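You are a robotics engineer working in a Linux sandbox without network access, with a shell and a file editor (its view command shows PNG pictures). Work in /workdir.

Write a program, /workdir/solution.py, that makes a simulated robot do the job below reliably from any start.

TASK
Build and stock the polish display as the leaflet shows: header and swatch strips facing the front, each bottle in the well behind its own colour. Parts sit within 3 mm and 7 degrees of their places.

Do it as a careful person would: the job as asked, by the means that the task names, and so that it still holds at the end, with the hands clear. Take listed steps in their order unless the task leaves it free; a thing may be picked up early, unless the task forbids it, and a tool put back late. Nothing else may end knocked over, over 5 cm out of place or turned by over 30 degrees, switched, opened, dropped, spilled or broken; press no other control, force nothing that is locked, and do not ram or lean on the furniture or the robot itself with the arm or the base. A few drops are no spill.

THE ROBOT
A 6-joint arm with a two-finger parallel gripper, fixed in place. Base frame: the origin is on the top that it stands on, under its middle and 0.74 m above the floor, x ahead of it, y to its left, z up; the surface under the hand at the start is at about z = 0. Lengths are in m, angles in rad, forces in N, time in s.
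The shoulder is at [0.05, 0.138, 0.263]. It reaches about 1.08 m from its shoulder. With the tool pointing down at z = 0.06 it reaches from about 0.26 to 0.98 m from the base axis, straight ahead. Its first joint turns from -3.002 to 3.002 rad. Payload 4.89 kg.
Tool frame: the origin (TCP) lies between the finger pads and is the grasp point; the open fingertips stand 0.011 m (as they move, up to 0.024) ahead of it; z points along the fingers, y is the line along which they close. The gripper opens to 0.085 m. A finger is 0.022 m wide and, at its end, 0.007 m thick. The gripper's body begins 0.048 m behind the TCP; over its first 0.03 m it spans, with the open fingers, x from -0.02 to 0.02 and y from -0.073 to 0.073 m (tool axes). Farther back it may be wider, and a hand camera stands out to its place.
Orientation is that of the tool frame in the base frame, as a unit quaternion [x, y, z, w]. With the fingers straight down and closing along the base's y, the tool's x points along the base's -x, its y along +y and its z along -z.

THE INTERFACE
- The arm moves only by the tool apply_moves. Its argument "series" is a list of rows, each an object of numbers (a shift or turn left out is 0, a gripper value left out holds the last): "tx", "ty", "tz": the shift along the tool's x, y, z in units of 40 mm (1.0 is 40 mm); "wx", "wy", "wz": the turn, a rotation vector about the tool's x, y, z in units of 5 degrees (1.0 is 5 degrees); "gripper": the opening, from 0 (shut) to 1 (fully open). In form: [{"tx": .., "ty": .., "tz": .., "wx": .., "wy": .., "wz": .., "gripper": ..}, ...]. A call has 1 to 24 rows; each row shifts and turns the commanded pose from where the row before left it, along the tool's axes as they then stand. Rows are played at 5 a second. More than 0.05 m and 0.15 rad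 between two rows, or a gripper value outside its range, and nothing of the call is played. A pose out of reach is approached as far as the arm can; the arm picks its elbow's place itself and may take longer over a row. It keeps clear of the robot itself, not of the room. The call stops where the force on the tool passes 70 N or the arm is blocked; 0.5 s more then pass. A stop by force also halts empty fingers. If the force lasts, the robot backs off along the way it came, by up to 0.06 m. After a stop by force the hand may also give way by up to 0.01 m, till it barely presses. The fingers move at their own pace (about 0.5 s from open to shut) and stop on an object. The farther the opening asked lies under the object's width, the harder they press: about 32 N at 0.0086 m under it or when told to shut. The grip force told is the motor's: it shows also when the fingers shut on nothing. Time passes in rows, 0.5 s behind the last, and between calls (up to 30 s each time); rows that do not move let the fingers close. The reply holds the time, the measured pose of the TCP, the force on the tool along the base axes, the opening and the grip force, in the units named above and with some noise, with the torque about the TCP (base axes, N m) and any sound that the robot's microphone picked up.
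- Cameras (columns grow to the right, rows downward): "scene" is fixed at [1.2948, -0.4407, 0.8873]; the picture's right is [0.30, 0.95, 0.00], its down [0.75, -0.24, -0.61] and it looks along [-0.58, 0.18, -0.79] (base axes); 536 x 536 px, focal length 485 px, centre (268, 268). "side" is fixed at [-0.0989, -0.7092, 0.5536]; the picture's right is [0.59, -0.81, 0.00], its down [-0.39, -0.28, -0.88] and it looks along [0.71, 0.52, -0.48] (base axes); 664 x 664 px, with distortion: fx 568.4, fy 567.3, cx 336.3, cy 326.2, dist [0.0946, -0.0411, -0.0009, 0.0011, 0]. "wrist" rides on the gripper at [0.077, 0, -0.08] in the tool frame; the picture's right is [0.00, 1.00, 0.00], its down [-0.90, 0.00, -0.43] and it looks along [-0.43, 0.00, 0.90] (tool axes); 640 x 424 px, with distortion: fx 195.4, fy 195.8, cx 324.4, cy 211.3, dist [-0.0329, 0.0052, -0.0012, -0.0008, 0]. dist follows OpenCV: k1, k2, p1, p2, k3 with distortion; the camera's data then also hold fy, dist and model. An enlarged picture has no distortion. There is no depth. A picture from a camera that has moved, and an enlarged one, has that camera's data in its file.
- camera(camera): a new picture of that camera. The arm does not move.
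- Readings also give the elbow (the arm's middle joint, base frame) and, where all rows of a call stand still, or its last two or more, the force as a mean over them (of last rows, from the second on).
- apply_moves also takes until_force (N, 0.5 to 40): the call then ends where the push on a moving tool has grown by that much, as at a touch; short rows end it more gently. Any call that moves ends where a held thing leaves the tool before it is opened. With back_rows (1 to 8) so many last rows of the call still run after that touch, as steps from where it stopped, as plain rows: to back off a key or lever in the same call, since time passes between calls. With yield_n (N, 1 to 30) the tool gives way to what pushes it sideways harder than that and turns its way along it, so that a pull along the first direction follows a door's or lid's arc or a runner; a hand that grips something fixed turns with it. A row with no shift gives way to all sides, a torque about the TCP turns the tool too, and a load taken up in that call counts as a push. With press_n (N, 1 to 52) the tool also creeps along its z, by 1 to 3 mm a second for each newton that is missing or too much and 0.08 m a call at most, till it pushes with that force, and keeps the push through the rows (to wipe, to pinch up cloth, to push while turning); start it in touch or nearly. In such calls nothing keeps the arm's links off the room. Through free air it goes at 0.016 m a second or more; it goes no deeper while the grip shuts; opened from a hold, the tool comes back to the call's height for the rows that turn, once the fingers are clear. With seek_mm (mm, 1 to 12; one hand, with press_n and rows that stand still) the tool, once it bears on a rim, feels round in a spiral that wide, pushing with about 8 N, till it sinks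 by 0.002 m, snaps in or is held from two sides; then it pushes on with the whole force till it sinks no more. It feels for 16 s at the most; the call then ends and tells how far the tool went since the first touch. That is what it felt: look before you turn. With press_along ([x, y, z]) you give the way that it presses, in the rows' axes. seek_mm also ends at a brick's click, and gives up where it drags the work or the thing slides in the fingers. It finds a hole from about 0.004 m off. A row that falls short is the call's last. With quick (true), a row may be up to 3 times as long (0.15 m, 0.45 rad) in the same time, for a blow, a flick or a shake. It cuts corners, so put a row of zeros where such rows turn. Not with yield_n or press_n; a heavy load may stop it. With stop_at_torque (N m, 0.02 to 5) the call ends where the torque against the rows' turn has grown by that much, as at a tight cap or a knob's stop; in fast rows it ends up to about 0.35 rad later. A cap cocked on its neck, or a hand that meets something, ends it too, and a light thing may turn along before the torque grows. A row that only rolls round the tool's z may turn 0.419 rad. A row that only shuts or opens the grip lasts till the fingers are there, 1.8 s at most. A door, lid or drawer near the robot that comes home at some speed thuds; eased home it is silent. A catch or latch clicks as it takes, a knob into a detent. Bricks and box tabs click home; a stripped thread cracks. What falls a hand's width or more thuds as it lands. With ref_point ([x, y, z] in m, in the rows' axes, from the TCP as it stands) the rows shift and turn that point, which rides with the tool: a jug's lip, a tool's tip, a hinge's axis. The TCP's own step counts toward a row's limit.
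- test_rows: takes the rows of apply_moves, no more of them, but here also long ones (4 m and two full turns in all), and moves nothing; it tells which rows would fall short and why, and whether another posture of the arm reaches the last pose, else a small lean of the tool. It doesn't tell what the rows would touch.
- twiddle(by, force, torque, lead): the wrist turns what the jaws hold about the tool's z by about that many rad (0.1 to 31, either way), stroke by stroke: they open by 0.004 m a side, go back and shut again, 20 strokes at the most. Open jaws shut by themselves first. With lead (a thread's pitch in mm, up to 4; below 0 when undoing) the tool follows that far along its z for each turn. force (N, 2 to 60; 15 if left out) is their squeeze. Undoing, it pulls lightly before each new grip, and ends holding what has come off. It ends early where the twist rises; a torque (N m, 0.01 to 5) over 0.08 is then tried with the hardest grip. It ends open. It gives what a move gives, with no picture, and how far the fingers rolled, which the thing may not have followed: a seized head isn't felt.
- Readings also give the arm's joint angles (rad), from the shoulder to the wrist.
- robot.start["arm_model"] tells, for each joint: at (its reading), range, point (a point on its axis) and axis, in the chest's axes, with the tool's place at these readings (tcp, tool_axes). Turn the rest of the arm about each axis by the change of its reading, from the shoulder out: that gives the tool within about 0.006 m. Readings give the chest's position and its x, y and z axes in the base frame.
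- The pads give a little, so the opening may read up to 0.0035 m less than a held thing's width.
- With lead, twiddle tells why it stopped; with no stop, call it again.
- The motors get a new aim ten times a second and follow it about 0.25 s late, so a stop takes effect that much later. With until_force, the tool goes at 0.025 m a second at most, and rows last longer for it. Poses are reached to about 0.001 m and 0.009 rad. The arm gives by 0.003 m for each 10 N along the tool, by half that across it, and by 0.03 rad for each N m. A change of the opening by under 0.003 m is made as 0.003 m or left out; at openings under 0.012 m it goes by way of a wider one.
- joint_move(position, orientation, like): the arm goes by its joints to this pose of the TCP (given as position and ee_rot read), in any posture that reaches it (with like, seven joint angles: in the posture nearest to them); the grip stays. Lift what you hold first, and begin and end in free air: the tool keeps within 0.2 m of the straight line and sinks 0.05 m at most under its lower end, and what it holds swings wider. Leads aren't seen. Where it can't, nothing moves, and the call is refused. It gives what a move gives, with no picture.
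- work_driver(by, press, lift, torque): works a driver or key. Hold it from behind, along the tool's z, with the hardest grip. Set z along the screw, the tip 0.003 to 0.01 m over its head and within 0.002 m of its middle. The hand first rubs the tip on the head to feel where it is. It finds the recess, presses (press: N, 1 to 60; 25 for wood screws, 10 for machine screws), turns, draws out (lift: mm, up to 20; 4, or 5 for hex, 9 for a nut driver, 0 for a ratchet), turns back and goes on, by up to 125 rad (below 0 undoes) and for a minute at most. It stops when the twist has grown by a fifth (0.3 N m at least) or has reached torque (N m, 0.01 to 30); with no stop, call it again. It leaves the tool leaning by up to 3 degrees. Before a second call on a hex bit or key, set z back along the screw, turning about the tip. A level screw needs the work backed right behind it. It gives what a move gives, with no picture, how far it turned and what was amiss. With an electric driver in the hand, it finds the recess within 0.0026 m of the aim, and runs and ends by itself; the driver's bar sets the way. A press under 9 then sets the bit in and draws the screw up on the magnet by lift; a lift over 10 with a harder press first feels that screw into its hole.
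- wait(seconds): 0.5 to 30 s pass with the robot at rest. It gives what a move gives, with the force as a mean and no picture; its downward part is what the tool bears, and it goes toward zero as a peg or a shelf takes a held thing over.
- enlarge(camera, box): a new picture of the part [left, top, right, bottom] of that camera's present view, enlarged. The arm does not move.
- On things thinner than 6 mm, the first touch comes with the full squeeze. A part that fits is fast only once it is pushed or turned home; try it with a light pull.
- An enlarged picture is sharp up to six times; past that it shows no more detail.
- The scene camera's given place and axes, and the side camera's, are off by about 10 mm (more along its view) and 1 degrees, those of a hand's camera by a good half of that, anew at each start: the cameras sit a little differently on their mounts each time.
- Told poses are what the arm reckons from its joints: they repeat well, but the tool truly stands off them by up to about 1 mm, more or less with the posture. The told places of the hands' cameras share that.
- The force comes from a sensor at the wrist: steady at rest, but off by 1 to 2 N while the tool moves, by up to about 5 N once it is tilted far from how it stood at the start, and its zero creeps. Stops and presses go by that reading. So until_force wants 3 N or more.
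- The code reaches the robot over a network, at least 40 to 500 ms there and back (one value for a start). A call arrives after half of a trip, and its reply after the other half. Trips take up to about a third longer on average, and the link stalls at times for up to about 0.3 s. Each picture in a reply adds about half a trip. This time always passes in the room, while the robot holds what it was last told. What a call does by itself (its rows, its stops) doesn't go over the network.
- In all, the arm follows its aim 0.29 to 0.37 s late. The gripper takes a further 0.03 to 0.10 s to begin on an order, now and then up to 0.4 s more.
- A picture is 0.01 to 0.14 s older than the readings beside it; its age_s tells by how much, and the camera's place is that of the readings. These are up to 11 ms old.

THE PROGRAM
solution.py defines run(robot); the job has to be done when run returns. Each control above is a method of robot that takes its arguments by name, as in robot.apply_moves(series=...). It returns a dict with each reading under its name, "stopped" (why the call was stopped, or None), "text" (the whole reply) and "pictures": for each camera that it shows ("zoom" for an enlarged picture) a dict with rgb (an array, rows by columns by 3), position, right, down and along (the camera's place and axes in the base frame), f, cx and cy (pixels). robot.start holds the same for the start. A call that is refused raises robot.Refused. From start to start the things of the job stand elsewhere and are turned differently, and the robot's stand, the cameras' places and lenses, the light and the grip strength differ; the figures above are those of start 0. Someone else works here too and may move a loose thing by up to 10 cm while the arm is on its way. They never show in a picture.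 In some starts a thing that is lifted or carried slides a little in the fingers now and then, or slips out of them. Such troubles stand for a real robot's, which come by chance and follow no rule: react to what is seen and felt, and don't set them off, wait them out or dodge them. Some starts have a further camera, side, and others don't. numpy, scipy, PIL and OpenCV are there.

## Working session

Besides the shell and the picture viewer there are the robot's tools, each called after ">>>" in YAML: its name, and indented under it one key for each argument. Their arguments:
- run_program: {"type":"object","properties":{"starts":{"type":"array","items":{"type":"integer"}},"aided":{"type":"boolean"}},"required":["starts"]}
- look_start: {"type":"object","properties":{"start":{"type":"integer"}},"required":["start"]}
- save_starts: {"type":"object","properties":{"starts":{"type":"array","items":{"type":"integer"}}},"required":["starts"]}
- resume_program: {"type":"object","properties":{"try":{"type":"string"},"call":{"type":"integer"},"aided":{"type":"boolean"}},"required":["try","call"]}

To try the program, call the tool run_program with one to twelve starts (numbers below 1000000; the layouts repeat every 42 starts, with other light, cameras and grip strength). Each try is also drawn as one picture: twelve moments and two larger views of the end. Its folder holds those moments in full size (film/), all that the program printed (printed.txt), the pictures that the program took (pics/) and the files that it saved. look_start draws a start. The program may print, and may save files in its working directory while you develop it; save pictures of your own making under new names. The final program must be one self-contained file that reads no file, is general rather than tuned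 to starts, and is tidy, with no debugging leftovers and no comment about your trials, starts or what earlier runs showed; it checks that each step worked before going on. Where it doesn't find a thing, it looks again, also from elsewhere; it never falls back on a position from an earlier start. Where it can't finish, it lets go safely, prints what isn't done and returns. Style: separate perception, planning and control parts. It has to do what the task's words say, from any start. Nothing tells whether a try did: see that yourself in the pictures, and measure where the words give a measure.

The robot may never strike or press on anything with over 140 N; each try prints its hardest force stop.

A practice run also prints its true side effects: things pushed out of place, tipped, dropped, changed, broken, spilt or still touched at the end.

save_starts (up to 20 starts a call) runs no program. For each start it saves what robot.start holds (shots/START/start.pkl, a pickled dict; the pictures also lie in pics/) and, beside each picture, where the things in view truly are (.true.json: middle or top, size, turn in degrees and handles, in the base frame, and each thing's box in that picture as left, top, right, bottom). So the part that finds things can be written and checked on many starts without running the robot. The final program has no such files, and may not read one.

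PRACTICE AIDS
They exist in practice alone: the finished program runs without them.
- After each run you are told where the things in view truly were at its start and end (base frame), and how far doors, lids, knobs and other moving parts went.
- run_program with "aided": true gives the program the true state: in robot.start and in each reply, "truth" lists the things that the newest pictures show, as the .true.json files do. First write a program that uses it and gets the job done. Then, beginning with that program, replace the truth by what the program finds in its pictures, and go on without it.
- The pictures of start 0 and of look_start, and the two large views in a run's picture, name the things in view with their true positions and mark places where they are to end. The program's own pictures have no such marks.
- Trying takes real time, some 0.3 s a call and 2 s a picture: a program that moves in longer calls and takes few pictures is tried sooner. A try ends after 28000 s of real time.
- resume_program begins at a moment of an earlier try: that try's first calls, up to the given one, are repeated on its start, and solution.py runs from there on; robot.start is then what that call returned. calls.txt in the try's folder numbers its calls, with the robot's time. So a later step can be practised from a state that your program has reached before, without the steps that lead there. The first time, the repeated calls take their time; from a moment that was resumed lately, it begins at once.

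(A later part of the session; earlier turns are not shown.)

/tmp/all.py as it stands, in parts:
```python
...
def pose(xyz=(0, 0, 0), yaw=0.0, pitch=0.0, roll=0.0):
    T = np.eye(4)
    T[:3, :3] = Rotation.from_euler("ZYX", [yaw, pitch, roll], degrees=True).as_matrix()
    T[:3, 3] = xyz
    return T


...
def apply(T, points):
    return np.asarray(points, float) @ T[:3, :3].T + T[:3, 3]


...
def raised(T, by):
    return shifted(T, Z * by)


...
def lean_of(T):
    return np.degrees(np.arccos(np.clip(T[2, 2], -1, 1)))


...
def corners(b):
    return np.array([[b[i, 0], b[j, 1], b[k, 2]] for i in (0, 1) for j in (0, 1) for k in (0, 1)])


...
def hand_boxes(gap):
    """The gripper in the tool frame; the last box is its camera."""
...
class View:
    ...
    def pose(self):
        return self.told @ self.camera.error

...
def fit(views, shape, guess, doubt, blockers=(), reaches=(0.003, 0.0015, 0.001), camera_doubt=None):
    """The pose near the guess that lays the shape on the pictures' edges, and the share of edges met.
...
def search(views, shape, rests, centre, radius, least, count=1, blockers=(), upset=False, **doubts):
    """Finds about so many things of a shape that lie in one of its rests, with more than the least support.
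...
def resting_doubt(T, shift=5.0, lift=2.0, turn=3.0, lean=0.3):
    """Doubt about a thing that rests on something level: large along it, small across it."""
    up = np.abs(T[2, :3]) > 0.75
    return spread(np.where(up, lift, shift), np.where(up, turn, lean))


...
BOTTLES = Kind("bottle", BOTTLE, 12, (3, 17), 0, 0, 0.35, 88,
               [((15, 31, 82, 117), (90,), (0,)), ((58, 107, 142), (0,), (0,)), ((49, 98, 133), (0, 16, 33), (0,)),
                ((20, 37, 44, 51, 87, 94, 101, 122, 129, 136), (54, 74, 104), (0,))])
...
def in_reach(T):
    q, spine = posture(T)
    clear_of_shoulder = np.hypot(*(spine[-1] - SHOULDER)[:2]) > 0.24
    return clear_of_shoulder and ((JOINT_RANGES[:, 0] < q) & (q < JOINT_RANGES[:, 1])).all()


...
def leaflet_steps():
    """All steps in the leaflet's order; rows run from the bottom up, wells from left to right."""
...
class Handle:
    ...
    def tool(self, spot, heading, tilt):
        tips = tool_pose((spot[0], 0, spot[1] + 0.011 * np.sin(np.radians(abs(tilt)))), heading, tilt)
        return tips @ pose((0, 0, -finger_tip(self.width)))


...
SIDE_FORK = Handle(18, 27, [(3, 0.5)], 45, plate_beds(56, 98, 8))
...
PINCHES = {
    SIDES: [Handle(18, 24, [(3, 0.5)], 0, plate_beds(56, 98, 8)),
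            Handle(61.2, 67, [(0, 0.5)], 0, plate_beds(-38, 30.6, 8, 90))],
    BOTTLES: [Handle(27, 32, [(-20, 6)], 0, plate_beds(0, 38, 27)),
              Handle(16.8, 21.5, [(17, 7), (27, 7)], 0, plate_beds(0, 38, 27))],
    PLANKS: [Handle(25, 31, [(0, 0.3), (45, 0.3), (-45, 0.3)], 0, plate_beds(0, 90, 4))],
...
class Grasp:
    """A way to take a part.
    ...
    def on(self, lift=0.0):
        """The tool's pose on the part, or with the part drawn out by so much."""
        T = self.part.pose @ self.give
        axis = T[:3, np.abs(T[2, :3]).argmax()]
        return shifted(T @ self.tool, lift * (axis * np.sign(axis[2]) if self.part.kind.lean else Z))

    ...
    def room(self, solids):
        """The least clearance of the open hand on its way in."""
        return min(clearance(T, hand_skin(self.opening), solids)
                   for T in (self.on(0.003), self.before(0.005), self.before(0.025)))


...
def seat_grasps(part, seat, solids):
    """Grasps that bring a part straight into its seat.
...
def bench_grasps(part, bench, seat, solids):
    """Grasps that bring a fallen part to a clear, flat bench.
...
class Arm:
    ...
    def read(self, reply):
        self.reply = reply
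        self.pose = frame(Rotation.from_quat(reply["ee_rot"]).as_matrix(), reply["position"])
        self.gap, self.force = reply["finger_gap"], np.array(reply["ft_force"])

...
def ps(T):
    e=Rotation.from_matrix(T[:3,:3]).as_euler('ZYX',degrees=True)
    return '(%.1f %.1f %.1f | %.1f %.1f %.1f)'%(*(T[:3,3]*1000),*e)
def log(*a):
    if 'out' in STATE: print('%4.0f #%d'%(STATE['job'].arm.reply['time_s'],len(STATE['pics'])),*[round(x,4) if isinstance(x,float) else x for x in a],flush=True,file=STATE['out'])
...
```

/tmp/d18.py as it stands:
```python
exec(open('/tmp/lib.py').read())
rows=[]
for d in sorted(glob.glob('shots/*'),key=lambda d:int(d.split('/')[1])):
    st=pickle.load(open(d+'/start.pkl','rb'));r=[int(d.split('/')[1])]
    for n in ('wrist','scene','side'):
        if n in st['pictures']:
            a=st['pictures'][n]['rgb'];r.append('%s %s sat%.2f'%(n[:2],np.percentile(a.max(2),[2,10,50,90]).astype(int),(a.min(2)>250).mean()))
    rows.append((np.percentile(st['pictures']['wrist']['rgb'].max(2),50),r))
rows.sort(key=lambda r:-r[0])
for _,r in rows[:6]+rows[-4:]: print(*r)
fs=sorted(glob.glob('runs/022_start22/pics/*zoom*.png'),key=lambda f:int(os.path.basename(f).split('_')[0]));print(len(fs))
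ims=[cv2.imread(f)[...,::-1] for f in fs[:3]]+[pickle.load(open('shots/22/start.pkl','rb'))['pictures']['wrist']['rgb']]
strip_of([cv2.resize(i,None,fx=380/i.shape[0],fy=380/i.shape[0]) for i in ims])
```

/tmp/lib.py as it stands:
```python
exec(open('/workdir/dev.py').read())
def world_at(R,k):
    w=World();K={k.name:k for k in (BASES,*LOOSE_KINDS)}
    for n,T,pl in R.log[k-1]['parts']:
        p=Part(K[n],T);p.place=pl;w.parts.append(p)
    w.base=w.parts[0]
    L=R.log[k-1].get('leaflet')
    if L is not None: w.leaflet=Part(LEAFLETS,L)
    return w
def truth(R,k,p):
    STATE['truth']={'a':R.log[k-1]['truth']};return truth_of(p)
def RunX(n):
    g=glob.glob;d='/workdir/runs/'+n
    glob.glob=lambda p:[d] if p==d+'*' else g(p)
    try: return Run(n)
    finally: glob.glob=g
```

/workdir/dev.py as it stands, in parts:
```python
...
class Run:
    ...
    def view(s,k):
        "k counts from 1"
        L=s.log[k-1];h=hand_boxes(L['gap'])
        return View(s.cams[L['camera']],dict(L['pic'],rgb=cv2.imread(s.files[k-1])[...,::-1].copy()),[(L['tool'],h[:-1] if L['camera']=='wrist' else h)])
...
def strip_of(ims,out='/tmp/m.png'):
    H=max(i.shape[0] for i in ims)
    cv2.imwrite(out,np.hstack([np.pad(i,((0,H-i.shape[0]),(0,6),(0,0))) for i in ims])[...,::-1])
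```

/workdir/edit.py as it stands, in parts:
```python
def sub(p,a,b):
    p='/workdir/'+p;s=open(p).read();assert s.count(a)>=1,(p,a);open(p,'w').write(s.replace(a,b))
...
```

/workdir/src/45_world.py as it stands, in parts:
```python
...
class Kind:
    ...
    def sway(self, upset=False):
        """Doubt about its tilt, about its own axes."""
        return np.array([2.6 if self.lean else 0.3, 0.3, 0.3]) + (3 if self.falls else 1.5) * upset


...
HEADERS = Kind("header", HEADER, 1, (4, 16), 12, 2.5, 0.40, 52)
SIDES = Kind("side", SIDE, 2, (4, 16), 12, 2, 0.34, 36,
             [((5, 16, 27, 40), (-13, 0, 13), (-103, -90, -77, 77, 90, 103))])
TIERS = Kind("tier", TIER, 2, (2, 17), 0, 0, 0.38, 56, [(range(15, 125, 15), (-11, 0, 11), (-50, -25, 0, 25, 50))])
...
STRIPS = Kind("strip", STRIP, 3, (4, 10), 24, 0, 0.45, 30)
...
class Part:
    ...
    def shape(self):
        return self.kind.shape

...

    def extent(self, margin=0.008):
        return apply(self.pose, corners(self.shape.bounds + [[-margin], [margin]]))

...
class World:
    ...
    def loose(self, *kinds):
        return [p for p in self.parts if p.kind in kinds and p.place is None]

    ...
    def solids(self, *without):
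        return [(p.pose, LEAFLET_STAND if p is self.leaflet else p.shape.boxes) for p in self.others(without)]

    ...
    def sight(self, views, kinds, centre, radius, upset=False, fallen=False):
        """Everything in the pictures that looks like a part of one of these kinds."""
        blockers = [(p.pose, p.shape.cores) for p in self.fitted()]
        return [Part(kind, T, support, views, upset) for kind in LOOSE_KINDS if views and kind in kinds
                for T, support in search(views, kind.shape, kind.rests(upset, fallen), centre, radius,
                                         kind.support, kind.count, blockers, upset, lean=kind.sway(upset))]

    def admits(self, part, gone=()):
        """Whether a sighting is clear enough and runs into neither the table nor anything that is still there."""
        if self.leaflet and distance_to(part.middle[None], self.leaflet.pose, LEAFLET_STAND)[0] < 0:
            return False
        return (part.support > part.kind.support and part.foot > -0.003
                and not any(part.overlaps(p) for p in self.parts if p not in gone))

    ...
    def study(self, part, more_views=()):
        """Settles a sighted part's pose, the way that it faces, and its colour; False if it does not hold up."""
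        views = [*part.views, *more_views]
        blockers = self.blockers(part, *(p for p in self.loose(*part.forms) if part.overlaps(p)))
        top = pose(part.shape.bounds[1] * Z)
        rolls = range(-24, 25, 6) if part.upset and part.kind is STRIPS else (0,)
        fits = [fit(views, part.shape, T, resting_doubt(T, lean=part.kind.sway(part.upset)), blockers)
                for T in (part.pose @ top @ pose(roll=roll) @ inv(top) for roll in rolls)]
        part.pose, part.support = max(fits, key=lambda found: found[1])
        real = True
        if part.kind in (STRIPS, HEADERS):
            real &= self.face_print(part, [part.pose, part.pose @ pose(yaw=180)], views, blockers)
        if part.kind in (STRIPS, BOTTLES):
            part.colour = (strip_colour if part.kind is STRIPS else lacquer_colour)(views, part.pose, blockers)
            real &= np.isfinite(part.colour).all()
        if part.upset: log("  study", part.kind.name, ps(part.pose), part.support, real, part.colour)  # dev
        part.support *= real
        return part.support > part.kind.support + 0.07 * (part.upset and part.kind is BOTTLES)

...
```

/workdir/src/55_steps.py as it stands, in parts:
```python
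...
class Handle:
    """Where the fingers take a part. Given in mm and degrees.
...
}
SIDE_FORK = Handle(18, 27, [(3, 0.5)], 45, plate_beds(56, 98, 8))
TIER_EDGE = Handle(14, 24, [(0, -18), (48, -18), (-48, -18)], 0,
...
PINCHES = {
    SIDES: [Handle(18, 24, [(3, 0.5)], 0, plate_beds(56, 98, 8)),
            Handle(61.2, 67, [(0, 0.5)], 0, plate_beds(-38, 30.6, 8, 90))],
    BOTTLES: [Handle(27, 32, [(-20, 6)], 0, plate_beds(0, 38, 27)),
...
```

View /tmp/m.png

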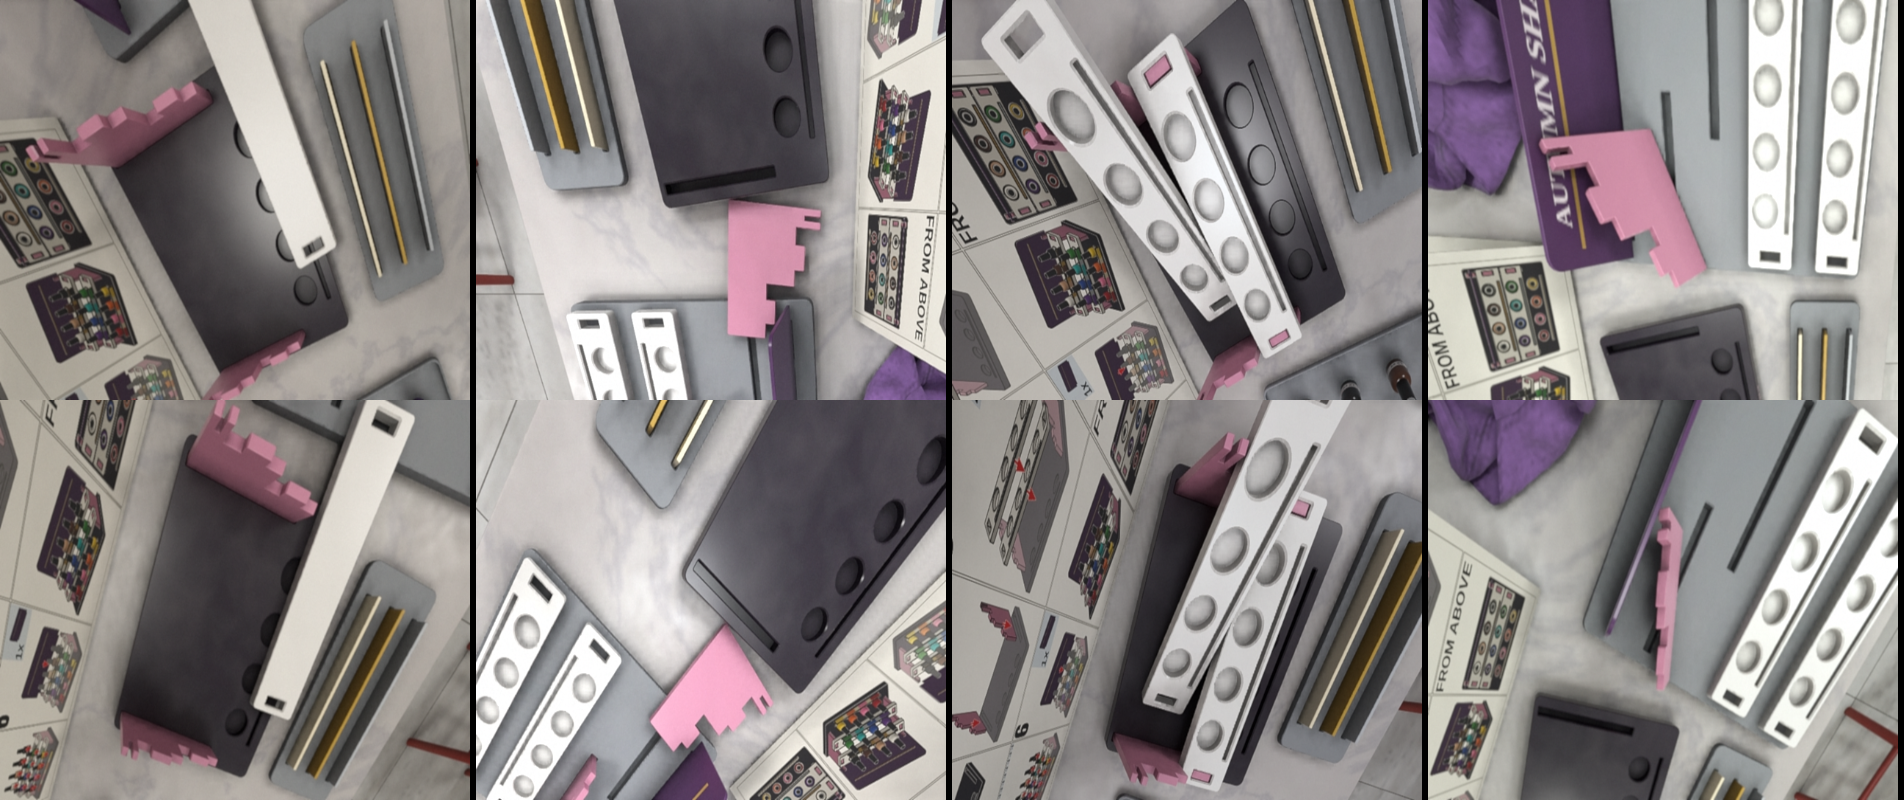

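```bash
cd /workdir && awk '/HOOK drop top tier/{f=1} f' runs/029_start17/log.txt | grep -av "zone\|TRUTH" | cut -c1-175 | head -48; echo; awk '/pick right side/{f=1} f' runs/029_start36/log.txt | grep -a "pick\|LOST\|in hand\|below" | cut -c1-200 | head
```

```text
 234 #74 HOOK drop top tier 0.8281 13 17
 241 #74   LOST at (482.2 180.9 143.9 | 47.2 0.1 -0.2) 0.0 None
 244 #74 SETBACK top tier it is not in the fingers (481.6 181.0 216.8 | 47.1 0.2 179.7) 0.0616
 250 #76   below (-0.1 0.3 0.6 | -0.0 -0.3 0.3) False 0.1
 258 #78   confirm tier (0.6 2.3 -0.1 | -0.6 0.0 -0.0) 0.15
 336 #84   study tier (630.3 117.6 18.5 | 46.0 -0.6 55.4) 0.2035 True None
 382 #90   study tier (442.5 -16.5 24.6 | -47.6 1.0 58.7) 0.218 True None
 428 #95   study tier (415.6 -60.1 31.2 | 132.9 -0.2 65.4) 0.2386 True None
 472 #100   study tier (909.1 497.8 22.7 | -45.9 1.0 -60.0) 0.2735 True None
 482 #104   study tier (642.0 246.2 53.2 | 47.5 17.2 0.3) 0.3733 True None
 490 #108   study tier (640.1 205.4 39.4 | 61.7 -1.9 54.2) 0.17 True None
 537 #114   study tier (467.9 -44.4 24.5 | 133.1 0.4 -60.8) 0.2092 True None
 544 #118   study tier (505.8 -57.5 60.0 | -54.5 14.1 60.9) 0.1899 True None
 629 #126   study tier (639.9 248.6 54.5 | 46.5 18.0 13.3) 0.3254 True None
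 634 #129   study tier (911.7 489.4 44.4 | 129.5 10.4 60.3) 0.289 True None
 642 #131   below (-0.1 0.5 0.2 | 0.1 -0.2 0.6) False 0.1
 650 #133   confirm tier (0.0 1.2 0.1 | -1.6 -0.0 -0.0) 0.11
 728 #139   study tier (612.5 100.5 19.2 | 44.9 1.1 54.6) 0.2008 True None
 774 #145   study tier (450.5 -20.0 31.4 | -47.4 1.1 58.8) 0.1612 True None
 816 #149   study tier (354.2 141.0 57.0 | -133.5 -12.0 61.1) 0.3027 True None
 825 #153   study tier (411.8 -67.2 51.4 | 136.8 -9.8 67.6) 0.2464 True None
 833 #157   study tier (260.4 -192.9 51.9 | -43.5 -11.6 67.7) 0.1401 True None
 881 #163   study tier (610.1 214.5 69.7 | 46.6 18.3 0.0) 0.4174 True None
 881 #163   found again tier (610.1 214.5 69.7 | 46.6 18.3 0.0) 0.42 None None
 881 #163   seated (121.0 -80.4 -20.3 | -0.4 18.3 0.1) 0.1 [ 18.26 148.58  18.28]
 881 #163 pick top tier (610.1 214.5 69.7 | 46.6 18.3 0.0) grasp (0.0 0.0 22.2 | 0.0 0.0 180.0) 0.0
 889 #164   confirm tier (-0.6 -0.3 -0.2 | -0.1 -0.0 -0.0) 0.38
 898 #167   in hand 3 (-0.2 -0.2 0.2 | -0.0 0.0 0.1) 0.41
 903 #169   display (-0.6 0.2 -0.0 | 0.0 -0.0 0.0) 0.42
 903 #171   in hand 3 (0.4 -0.2 -0.1 | 0.1 -0.2 -0.0) 0.39
 903 #171   play side (0.1 0.1 -0.2 | 0.1 -0.4 -0.2) 0.3
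 903 #171   play side (-0.3 0.2 0.2 | 0.1 -0.2 -0.1) 0.34
 911 #171   down (0.6 -0.2 -2.7 | 0.1 -0.9 -0.0) [-0.6  1.   3.2] [0.24, -0.25, 0.06] 
 916 #173   display (0.7 -0.3 -0.1 | -0.1 0.0 0.0) 0.47
 916 #175 SETBACK top tier it needs a closer look (468.3 180.4 163.1 | 47.0 -0.2 179.8) 0.0616
 924 #177   below (0.4 0.0 -0.3 | -0.0 0.8 -0.1) False 0.14
 932 #179   confirm tier (-1.0 0.3 0.0 | 0.2 -0.0 -0.0) 0.11
1008 #185   study tier (611.6 100.9 20.7 | 45.7 0.0 54.5) 0.2121 True None
1054 #191   study tier (657.6 281.0 45.9 | 142.8 -12.3 56.3) 0.2182 True None
1063 #195   study tier (432.7 -1.8 31.4 | -47.6 0.8 59.3) 0.1628 True None
1148 #201   study tier (904.8 495.6 29.9 | 134.0 -0.1 58.8) 0.3492 True None
1195 #207   study tier (469.0 -41.8 31.2 | -46.9 -0.3 61.5) 0.187 True None
1244 #213   study tier (669.2 -186.2 47.9 | 142.4 -11.8 57.2) 0.1184 True None
1254 #217   study tier (259.7 -205.4 22.8 | -47.2 0.0 68.9) 0.2608 True None
1297 #222   study tier (891.3 505.7 48.4 | 128.8 11.5 60.4) 0.2368 True None
1297 #222 STOPPED strict
1301 #222 END ['top tier', 'bottom strip', 'middle strip', 'top strip', 'bottle 1 of the bottom row', 'bottle 2 of the bottom row', 'bottle 3 of the bottom row', 'bottle 4 of 

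 259 #62 pick right side (939.8 -312.8 3.2 | -3.6 -0.0 0.2) grasp (-0.3 0.0 96.3 | 0.0 -10.0 180.0) 0.0
 278 #63   LOST at (939.7 -312.6 32.8 | -3.6 -0.0 0.4) 0.0 stopped in row 4: the held thing left the tool; the commanded pose is now the measured one
 290 #65   below (0.5 -0.9 0.4 | -0.3 -0.1 -0.7) True 0.47
 290 #65 pick right side (940.0 -313.8 3.6 | -3.9 -0.1 -0.4) grasp (-0.3 0.0 96.3 | 0.0 -10.0 180.0) 0.0
 307 #69   in hand 3 (1.2 0.0 -0.2 | -0.1 -0.2 0.1) 0.56
 312 #69   LOST at (792.7 -250.0 153.9 | 38.4 0.2 -0.0) 0.0 stopped in row 13: the held thing left the tool; the commanded pose is now the measured one
```

```bash
cd /workdir && cat > /tmp/nat.py <<'EOF'
import glob,re
n=0;picks={}
for f in sorted(glob.glob('runs/0[12]*/log.txt')):
    L=open(f,errors='ignore').read().splitlines();forced=False
    for i,l in enumerate(L):
        if 'HOOK drop' in l or 'HOOK' in l and 'mode' not in l: forced=True
        m=re.search(r' pick (.*?) \(',l)
        if m:
            forced=False;k=[w for w in ('side','tier','strip','bottle','header') if w in m.group(1)][0];picks[k]=picks.get(k,0)+1;p0=l
        if 'LOST at' in l:
            if not forced:
                xyz=[float(v) for v in re.search(r'LOST at \((\S+) (\S+) (\S+)',l).groups()];o=[float(v) for v in re.search(r'\((\S+) (\S+) (\S+)',p0).groups()]
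                d=((xyz[0]-o[0])**2+(xyz[1]-o[1])**2)**.5
                nxt=[x for x in L[i+1:i+40] if re.search('below .* True|found again|STOPPED|TRUTH tilt',x)][:1]
                if k!='bottle' and (d>8 or xyz[2]-o[2]>45): print(f.split('/')[1],k,'d=%d z=%d'%(d,xyz[2]),re.sub(r'^\s*\d+ #\d+\s+','',nxt[0])[:75] if nxt else '')
                picks['lost '+k]=picks.get('lost '+k,0)+1
            forced=False
print(picks)
EOF
python /tmp/nat.py
```

```text
Traceback (most recent call last):
  File "/tmp/nat.py", line 9, in <module>
    forced=False;k=[w for w in ('side','tier','strip','bottle','header') if w in m.group(1)][0];picks[k]=picks.get(k,0)+1;p0=l
                   ~~~~~~~~~~~~~~~~~~~~~~~~~~~~~~~~~~~~~~~~~~~~~~~~~~~~~~~~~~~~~~~~~~~~~~~~~^^^
IndexError: list index out of range
```

```bash
cd /workdir && sed -i "s/if w in m.group(1)\]\[0\]/if w in m.group(1)][:1];k=k[0] if k else 'bottle'/" /tmp/nat.py && python /tmp/nat.py
```

```text
018_start1 side d=0 z=142 found again (978.7 -318.0 4.3 | -4.1 -0.2 -0.0) 0.51 None None
018_start33 strip d=4 z=129 found again (640.7 -442.6 4.5 | 1.4 -0.1 1.0) 0.64 [-0.63 -0.82 -1.47] [-0.
018_start5 strip d=50 z=41 TRUTH tilt cream swatch strip [0.627, -0.25, 0.022] -1.0 90
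018_start7 strip d=63 z=41 found again (693.0 -297.6 9.9 | 1.5 -0.1 0.8) 0.68 [-0.61 -0.66 -0.8 ] [-0.
019_start29 side d=488 z=49 STOPPED strict
020_start4 strip d=1 z=101 TRUTH tilt silver swatch strip [0.608, -0.408, 0.012] -7.0 90
021_start1 strip d=197 z=90 TRUTH tilt silver swatch strip [0.572, -0.301, 0.022] -1.0 90
021_start10 strip d=12 z=33 TRUTH tilt silver swatch strip [0.648, -0.507, 0.002] 6.0 90
021_start11 strip d=12 z=33 found again strip (692.9 -354.9 11.7 | -83.9 -0.3 90.0) 0.68 None [-0.96 -1
021_start12 strip d=13 z=33 TRUTH tilt cream swatch strip [0.589, -0.386, 0.01] 0.0 40
021_start14 strip d=75 z=42 STOPPED strips only
021_start17 strip d=13 z=33 TRUTH tilt cream swatch strip [0.625, 0.099, 0.002] 45.0 90
021_start20 strip d=15 z=34 TRUTH tilt silver swatch strip [0.59, -0.427, 0.012] 0.0 90
021_start32 strip d=59 z=104 TRUTH tilt cream swatch strip [0.574, -0.405, 0.016] -7.0 37
021_start32 strip d=211 z=90 
022_start1 strip d=16 z=33 below (5.8 3.1 18.4 | -0.4 -0.2 -3.8) True 0.49
022_start12 strip d=12 z=33 below (0.4 10.8 7.5 | -0.0 0.0 -0.4) True 0.6
022_start14 strip d=75 z=43 TRUTH tilt cream swatch strip [0.653, -0.305, 0.022] -6.0 90
022_start14 strip d=1 z=175 TRUTH tilt cream swatch strip [0.659, -0.292, 0.022] -6.0 90
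022_start17 strip d=13 z=34 TRUTH tilt cream swatch strip [0.624, 0.099, 0.002] 46.0 90
022_start20 tier d=148 z=141 found again tier (860.7 -274.5 16.2 | 176.3 -0.0 0.1) 0.59 None None
022_start20 strip d=46 z=69 TRUTH tilt cream swatch strip [0.58, -0.303, 0.022] 0.0 90
022_start20 strip d=15 z=34 TRUTH tilt silver swatch strip [0.591, -0.434, 0.012] 2.0 90
022_start33 strip d=19 z=34 below (3.0 8.7 24.8 | -0.3 -0.4 2.0) True 0.47
022_start36 strip d=28 z=30 found again strip (517.1 -483.6 11.4 | 87.1 0.5 90.0) 0.59 None [-0.89 -1.0
024_start1 strip d=73 z=42 below (-0.8 6.1 7.7 | 0.5 -0.1 -0.0) True 0.84
024_start13 strip d=189 z=90 below (0.5 6.6 8.3 | -0.2 -0.1 1.2) True 0.62
024_start14 strip d=194 z=91 below (0.7 4.1 8.5 | 0.0 -0.2 -4.5) True 0.62
024_start17 strip d=87 z=42 below (-0.3 5.9 7.9 | -0.1 -0.2 0.1) True 0.78
024_start20 strip d=53 z=42 below (1.1 5.5 6.8 | -0.5 -0.2 -0.3) True 0.74
024_start29 strip d=162 z=124 
024_start33 tier d=12 z=165 below (-0.5 -0.8 -0.4 | 0.3 0.0 0.8) True 0.57
024_start33 strip d=222 z=42 TRUTH tilt header panel [0.98, -0.23, 0.064] -2.0 13
024_start4 strip d=75 z=42 below (0.3 6.5 7.6 | -0.2 -0.1 0.1) True 0.81
025_start25 strip d=77 z=41 TRUTH tilt cream swatch strip [0.547, -0.306, 0.022] -1.0 90
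025_start25 strip d=128 z=170 TRUTH tilt silver swatch strip [0.552, -0.268, 0.074] -4.0 8
025_start33 tier d=319 z=146 TRUTH tilt display tier [0.69, -0.287, 0.093] 180.0 46
026_start36 side d=340 z=103 found again side (535.7 -240.2 19.7 | 63.2 -0.1 -0.0) 0.6 None None
027_start20 tier d=1 z=116 below (-0.7 1.1 -0.1 | -0.1 -0.0 0.0) True 0.62
027_start4 header d=52 z=203 found again header (965.9 -166.0 3.8 | -2.6 -0.1 0.3) 0.52 None None
028_start20 side d=110 z=153 found again side (913.1 -246.8 15.9 | 18.9 0.0 -0.1) 0.56 None None
028_start29 side d=0 z=125 found again side (1013.8 -267.6 3.1 | -4.8 -0.1 -0.2) 0.5 None None
029_start36 side d=160 z=153 TRUTH tilt stepped side [0.809, -0.235, 0.067] 23.0 30
029_start7 side d=5 z=153 below (0.5 -0.3 0.8 | -0.2 -0.1 -0.4) True 0.54
029_start7 side d=0 z=149 TRUTH tilt stepped side [1.041, -0.227, 0.06] 4.0 12
{'side': 209, 'tier': 189, 'bottle': 691, 'strip': 347, 'header': 59, 'lost side': 16, 'lost strip': 71, 'lost bottle': 14, 'lost tier': 8, 'lost header': 2}
```

```bash
cd /workdir && cat > /tmp/e7.py <<'EOF'
from edit import *
sub('src/45_world.py','''             [((5, 16, 27, 40), (-13, 0, 13), (-103, -90, -77, 77, 90, 103))])''',
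'''             [((5, 16, 27, 40), (-13, 0, 13), (-103, -90, -77, 77, 90, 103)), ((56, 68), (0,), (-46, -30, 30, 46))])''')
sub('src/45_world.py','''        top = pose(part.shape.bounds[1] * Z)
        rolls = range(-24, 25, 6) if part.upset and part.kind is STRIPS else (0,)
        fits = [fit(views, part.shape, T, resting_doubt(T, lean=part.kind.sway(part.upset)), blockers)
                for T in (part.pose @ top @ pose(roll=roll) @ inv(top) for roll in rolls)]
''','''        fits = [fit(views, part.shape, T, resting_doubt(T, lean=part.kind.sway(part.upset)), blockers)
                for T in part.lookalikes()]
''')
sub('src/45_world.py','''    def extent(self, margin=0.008):''','''    def lookalikes(self):
        """Poses that may pass for its own after an upset: a strip leaning otherwise, a tier shifted by a well."""
        top = pose(self.shape.bounds[1] * Z)
        changes = {STRIPS: [top @ pose(roll=roll) @ inv(top) for roll in range(-24, 25, 6)],
                   TIERS: [pose(X * x) for x in (0, -0.048, 0.048)]}
        return self.pose @ np.array(changes[self.kind]) if self.upset and self.kind in changes else [self.pose]

    def extent(self, margin=0.008):''')
EOF
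PYTHONPATH=/workdir python /tmp/e7.py; cat > /tmp/d22.py <<'EOF'
exec(open('/tmp/lib.py').read())
R=RunX('029_start36');k=70;w=world_at(R,k);views=[R.view(k),R.view(k+1)];p0=w.loose(SIDES)[0]
t=time.time();S=w.sight(views,[SIDES],p0.middle,0.17,True,True);print([(ps(p.pose),round(p.support,2),w.admits(p,[p0]+w.loose(HEADERS))) for p in S],time.time()-t)
H=w.sight(views,[HEADERS],p0.middle,0.17,True,True);print([(ps(p.pose),round(p.support,2)) for p in H], ps(w.loose(HEADERS)[0].pose))
if S:
    p0.pose=S[0].pose
    if H: w.loose(HEADERS)[0].pose=H[0].pose
    seat=w.base.pose@leaflet_steps()[1].place
    print(len(list(islice(seat_grasps(p0,seat,w.solids(p0)),10))),len(list(islice(bench_grasps(p0,raised(w.base.pose,0.02),seat,w.solids(p0)),10))))
R=RunX('029_start9');w=world_at(R,39);p=[p for p in w.loose(SIDES) if lean_of(p.pose)>45][0];S=w.solids(p)
for h in [SIDE_FORK,*PINCHES[SIDES]]:
    best=[]
    for bed in h.beds:
        if (p.pose@bed)[2,2]>-0.3:
            for heading,tilt in product((0,180),range(-45,46,5)):
                g=Grasp(p,h,bed,h.tool(h.spots[0],heading,tilt),np.eye(4),None);T=g.on()
                low=apply(T,np.vstack([corners(b) for b in hand_boxes(h.opening)]))[:,2].min()
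                best.append((round(g.room(S)*1000,1),heading,tilt,bool(in_reach(T)),round((low-p.foot)*1000,1)))
    print(h.width,sorted(best)[::-1][:7])
EOF
python /tmp/d22.py
```

```text
[('(821.0 -260.2 17.2 | 22.65 -0.44 -29.99)', 0.48, True)] 23.811742782592773
[('(897.4 -205.4 4.1 | -3.80 -0.13 -12.56)', 0.5)] (897.4 -201.8 3.9 | -3.66 0.03 1.25)
0 4
0.018 [(-0.2, 180, 15, True, -1.2), (-1.0, 180, 10, True, -1.2), (-1.5, 180, 0, True, -1.2), (-1.5, 0, 0, True, -1.2), (-1.6, 180, 5, True, -1.2), (-1.8, 180, -5, True, -1.1), (-1.8, 0, 5, True, -1.1)]
0.018 [(0.6, 180, 15, True, -1.1), (-0.0, 180, 0, True, -1.1), (-0.0, 0, 0, True, -1.1), (-0.1, 180, 10, True, -1.1), (-0.1, 180, 5, True, -1.1), (-0.3, 180, -5, True, -1.1), (-0.3, 0, 5, True, -1.1)]
0.061200000000000004 [(-0.1, 180, 45, True, 18.1), (-1.2, 180, 40, True, 18.1), (-1.4, 180, 35, True, 18.1), (-1.4, 0, -35, True, 17.4), (-1.6, 180, 30, True, 18.1), (-1.6, 0, -30, True, 18.1), (-1.8, 180, 25, True, 18.1)]
```

```bash
cd /workdir && cat > /tmp/e8.py <<'EOF'
from edit import *
sub('src/55_steps.py','SIDE_FORK = Handle(18, 27, [(3, 0.5)], 45,','SIDE_FORK = Handle(18, 27, [(3, 0.5), (3, 2.5)], 45,')
sub('src/55_steps.py','SIDES: [Handle(18, 24, [(3, 0.5)], 0,','SIDES: [Handle(18, 24, [(3, 0.5), (3, 2.5)], 0,')
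sub('src/55_steps.py','Handle(61.2, 67, [(0, 0.5)], 0,','Handle(61.2, 67, [(0, 0.5), (0, 2.5)], 0,')
EOF
PYTHONPATH=/workdir python /tmp/e8.py; cat > /tmp/d22.py <<'EOF'
exec(open('/tmp/lib.py').read())
R=RunX('029_start9');w=world_at(R,39);p=[p for p in w.loose(SIDES) if lean_of(p.pose)>45][0];S=w.solids(p)
seat=w.base.pose@leaflet_steps()[0].place;t=time.time()
G=list(bench_grasps(p,raised(w.base.pose,0.02),seat,S));print(len(list(seat_grasps(p,seat,S))),len(G),[(g.handle.width,ps(g.on())) for g in G[:2]],time.time()-t)
EOF
python /tmp/d22.py; python build.py; wc solution.py; awk 'length>120{print FILENAME": "FNR": "length}' solution.py; python -m pyflakes solution.py 2>&1 | head; python - <<'EOF'
import re,ast
s=open('/workdir/solution.py').read();t=ast.parse(s)
names=set()
for n in ast.walk(t):
    if isinstance(n,(ast.FunctionDef,ast.ClassDef)): names.add(n.name)
    if isinstance(n,ast.Assign):
        for x in n.targets:
            for y in ast.walk(x):
                if isinstance(y,ast.Name) and y.id.isupper(): names.add(y.id)
                if isinstance(y,ast.Attribute): names.add(y.attr)
print('used once:',[n for n in names if len(re.findall(r'\b'+n+r'\b',s))<2])
print([l for l in s.splitlines() if 'log(' in l and 'np.log' not in l or 'STATE' in l or 'truth' in l])
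EOF
```

```text
0 2 [(0.018, '(711.8 -163.7 30.4 | -97.45 -14.80 -169.55)'), (0.018, '(711.7 -165.8 29.9 | -96.53 -9.88 -169.75)')] 27.2680561542511
 1946 11988 97008 solution.py
python3.13: No module named pyflakes
used once: []
[]
```

```bash
cd /workdir && cat > /tmp/d23.py <<'EOF'
exec(open('/tmp/lib.py').read())
R=RunX('028_start22');ks=[k for k,L in enumerate(R.log[:22],1) if L['tag']=='scan'];print(ks)
ims=[cv2.resize(R.view(k).rgb,(480,380)) for k in ks[::2][:6]]
strip_of([np.vstack(ims[i:i+2]) for i in range(0,6,2)])
EOF
python /tmp/d23.py
```

```text
[6, 7, 8, 9, 10, 11, 12, 13, 14, 15, 16, 17]
```

View /tmp/m.png

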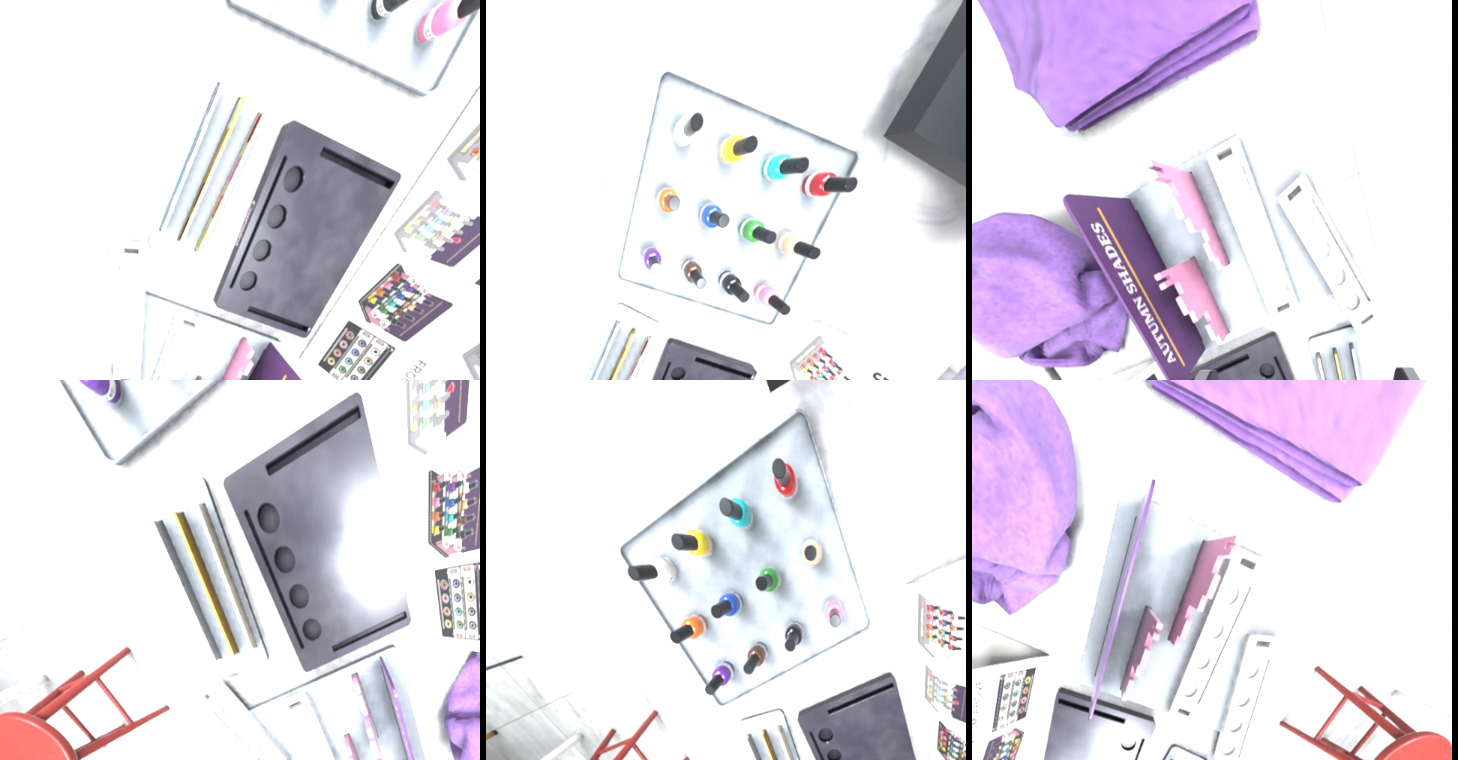

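```bash
cd /workdir && cat > /tmp/d23.py <<'EOF'
exec(open('/tmp/lib.py').read())
R=RunX('028_start22');cam=R.cams['wrist'];cast=cam.cast/cam.cast.mean()
true=[(SIDES,pose((.85,-.25,.004),1)),(SIDES,pose((.951,-.301,.004),1)),(TIERS,pose((.827,-.479,.016),16)),(TIERS,pose((.903,-.369,.016),1)),(HEADERS,pose((.899,-.196,.004),1)),
 (STRIPS,pose((.595,-.394,.004),-6)),(STRIPS,pose((.588,-.461,.004),-6)),(STRIPS,pose((.5915,-.4275,.004),-6)),(BOTTLES,pose((.222,-.445,.003))),(BOTTLES,pose((.360,-.217,.003)))]
curves={'gain':lambda x:x/1.83,'raw':lambda x:x,'g2':lambda x:x**2,'g3':lambda x:x**3,'sqrt':lambda x:1-np.sqrt(1-np.clip(x,0,1)*0.995),'cbrt':lambda x:1-np.cbrt(1-np.clip(x,0,1)*0.999)}
for name,c in curves.items():
    V={}
    for k in (6,8,10,12,14,16):
        v=R.view(k);v.image=cv2.GaussianBlur(c(v.rgb.astype(np.float32)/255).astype(np.float32),(0,0),0.7);V[k]=v
    out=[]
    for kind,T in true:
        views=[V[k] for k in {STRIPS:(6,8),BOTTLES:(10,12)}.get(kind,(14,16))]
        B=[(Q,k.shape.cores) for k,Q in true if Q is not T]
        f=max((fit(views,kind.shape,T@pose(yaw=y),resting_doubt(T,lean=kind.sway()),B) for y in (0,180)),key=lambda f:f[1])
        out.append('%s %.2f/%.2f'%(kind.name[:2],f[1],kind.support))
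    print(name,*out)
EOF
python /tmp/d23.py
```

```text
gain si 0.39/0.34 si 0.30/0.34 ti 0.15/0.38 ti 0.13/0.38 he 0.48/0.40 st 0.40/0.45 st 0.39/0.45 st 0.50/0.45 bo 0.32/0.35 bo 0.36/0.35
raw si 0.44/0.34 si 0.36/0.34 ti 0.17/0.38 ti 0.15/0.38 he 0.54/0.40 st 0.44/0.45 st 0.42/0.45 st 0.54/0.45 bo 0.34/0.35 bo 0.41/0.35
g2 si 0.51/0.34 si 0.46/0.34 ti 0.20/0.38 ti 0.17/0.38 he 0.61/0.40 st 0.48/0.45 st 0.47/0.45 st 0.58/0.45 bo 0.38/0.35 bo 0.48/0.35
g3 si 0.54/0.34 si 0.50/0.34 ti 0.21/0.38 ti 0.18/0.38 he 0.63/0.40 st 0.49/0.45 st 0.49/0.45 st 0.59/0.45 bo 0.41/0.35 bo 0.51/0.35
sqrt si 0.53/0.34 si 0.49/0.34 ti 0.21/0.38 ti 0.17/0.38 he 0.57/0.40 st 0.47/0.45 st 0.48/0.45 st 0.53/0.45 bo 0.44/0.35 bo 0.54/0.35
cbrt si 0.56/0.34 si 0.53/0.34 ti 0.23/0.38 ti 0.20/0.38 he 0.57/0.40 st 0.48/0.45 st 0.44/0.45 st 0.52/0.45 bo 0.48/0.35 bo 0.61/0.35
```

>>> save_starts:
  starts: [2016,2017,2018,2020,2021,2022,2023,2024,2025,2026,2027,2028,2029,2030,2031,2032,2033,2034,2035,2036]

```text
shots/2016: start.pkl, pics/000_scene.true.json, pics/000_wrist.true.json, pics/000_side.true.json
shots/2017: start.pkl, pics/000_scene.true.json, pics/000_wrist.true.json, pics/000_side.true.json
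shots/2018: start.pkl, pics/000_scene.true.json, pics/000_wrist.true.json, pics/000_side.true.json
shots/2020: start.pkl, pics/000_scene.true.json, pics/000_wrist.true.json, pics/000_side.true.json
shots/2021: start.pkl, pics/000_scene.true.json, pics/000_wrist.true.json, pics/000_side.true.json
shots/2022: start.pkl, pics/000_scene.true.json, pics/000_wrist.true.json, pics/000_side.true.json
shots/2023: start.pkl, pics/000_scene.true.json, pics/000_wrist.true.json, pics/000_side.true.json
shots/2024: start.pkl, pics/000_scene.true.json, pics/000_wrist.true.json, pics/000_side.true.json
shots/2025: start.pkl, pics/000_scene.true.json, pics/000_wrist.true.json, pics/000_side.true.json
shots/2026: start.pkl, pics/000_scene.true.json, pics/000_wrist.true.json, pics/000_side.true.json
shots/2027: start.pkl, pics/000_scene.true.json, pics/000_wrist.true.json, pics/000_side.true.json
shots/2028: start.pkl, pics/000_scene.true.json, pics/000_wrist.true.json, pics/000_side.true.json
shots/2029: start.pkl, pics/000_scene.true.json, pics/000_wrist.true.json, pics/000_side.true.json
shots/2030: start.pkl, pics/000_scene.true.json, pics/000_wrist.true.json, pics/000_side.true.json
shots/2031: start.pkl, pics/000_scene.true.json, pics/000_wrist.true.json, pics/000_side.true.json
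shots/2032: start.pkl, pics/000_scene.true.json, pics/000_wrist.true.json, pics/000_side.true.json
shots/2033: start.pkl, pics/000_scene.true.json, pics/000_wrist.true.json, pics/000_side.true.json
shots/2034: start.pkl, pics/000_scene.true.json, pics/000_wrist.true.json, pics/000_side.true.json
shots/2035: start.pkl, pics/000_scene.true.json, pics/000_wrist.true.json, pics/000_side.true.json
shots/2036: start.pkl, pics/000_scene.true.json, pics/000_wrist.true.json, pics/000_side.true.json
```

>>> save_starts:
  starts: [2037,2038,2039,2040,2041,2042,2043,2044,2045,2046,2047,2048,2049,2050,2051,2052,2053,2054,2055,2058]

```text
shots/2037: start.pkl, pics/000_scene.true.json, pics/000_wrist.true.json, pics/000_side.true.json
shots/2038: start.pkl, pics/000_scene.true.json, pics/000_wrist.true.json, pics/000_side.true.json
shots/2039: start.pkl, pics/000_scene.true.json, pics/000_wrist.true.json, pics/000_side.true.json
shots/2040: start.pkl, pics/000_scene.true.json, pics/000_wrist.true.json, pics/000_side.true.json
shots/2041: start.pkl, pics/000_scene.true.json, pics/000_wrist.true.json, pics/000_side.true.json
shots/2042: start.pkl, pics/000_scene.true.json, pics/000_wrist.true.json, pics/000_side.true.json
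shots/2043: start.pkl, pics/000_scene.true.json, pics/000_wrist.true.json, pics/000_side.true.json
shots/2044: start.pkl, pics/000_scene.true.json, pics/000_wrist.true.json, pics/000_side.true.json
shots/2045: start.pkl, pics/000_scene.true.json, pics/000_wrist.true.json, pics/000_side.true.json
shots/2046: start.pkl, pics/000_scene.true.json, pics/000_wrist.true.json, pics/000_side.true.json
shots/2047: start.pkl, pics/000_scene.true.json, pics/000_wrist.true.json, pics/000_side.true.json
shots/2048: start.pkl, pics/000_scene.true.json, pics/000_wrist.true.json, pics/000_side.true.json
shots/2049: start.pkl, pics/000_scene.true.json, pics/000_wrist.true.json, pics/000_side.true.json
shots/2050: start.pkl, pics/000_scene.true.json, pics/000_wrist.true.json, pics/000_side.true.json
shots/2051: start.pkl, pics/000_scene.true.json, pics/000_wrist.true.json, pics/000_side.true.json
shots/2052: start.pkl, pics/000_scene.true.json, pics/000_wrist.true.json, pics/000_side.true.json
shots/2053: start.pkl, pics/000_scene.true.json, pics/000_wrist.true.json, pics/000_side.true.json
shots/2054: start.pkl, pics/000_scene.true.json, pics/000_wrist.true.json, pics/000_side.true.json
shots/2055: start.pkl, pics/000_scene.true.json, pics/000_wrist.true.json, pics/000_side.true.json
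shots/2058: start.pkl, pics/000_scene.true.json, pics/000_wrist.true.json, pics/000_side.true.json
```

```bash
cd /workdir && sed -i '/^fs=/,$d' /tmp/d18.py && python /tmp/d18.py; ls shots | wc -l
```

```text
22 wr [ 60 100 255 255] sat0.59 sc [ 38  64 155 200] sat0.00 si [ 40  74 145 195] sat0.00
2030 wr [ 31  52 208 255] sat0.14 sc [ 35  67 184 209] sat0.00 si [ 33  69 152 210] sat0.00
2049 wr [ 25  50 181 237] sat0.00 sc [ 52 100 181 233] sat0.02 si [ 37  68 149 218] sat0.00
36 wr [ 23  43 180 242] sat0.00 sc [ 52  76 183 228] sat0.00 si [ 37  68 172 222] sat0.00
32 wr [ 25  51 179 234] sat0.00 sc [ 52  94 188 237] sat0.02 si [ 38  75 147 210] sat0.00
1018 wr [ 22  40 172 227] sat0.00 sc [ 32  68 132 191] sat0.00 si [ 27  52 145 184] sat0.00
7 wr [ 15  31 121 162] sat0.00 sc [ 38  65 157 212] sat0.00 si [ 33  62 133 194] sat0.00
2 wr [ 14  23 120 176] sat0.00 sc [ 35  64 167 200] sat0.00 si [ 31  61 146 198] sat0.01
1024 wr [ 11  22 112 160] sat0.00 sc [ 39  72 164 210] sat0.01 si [ 34  68 154 207] sat0.01
2031 wr [ 13  29 106 172] sat0.00 sc [ 30  55 125 170] sat0.00 si [ 30  64 148 201] sat0.00
104
```

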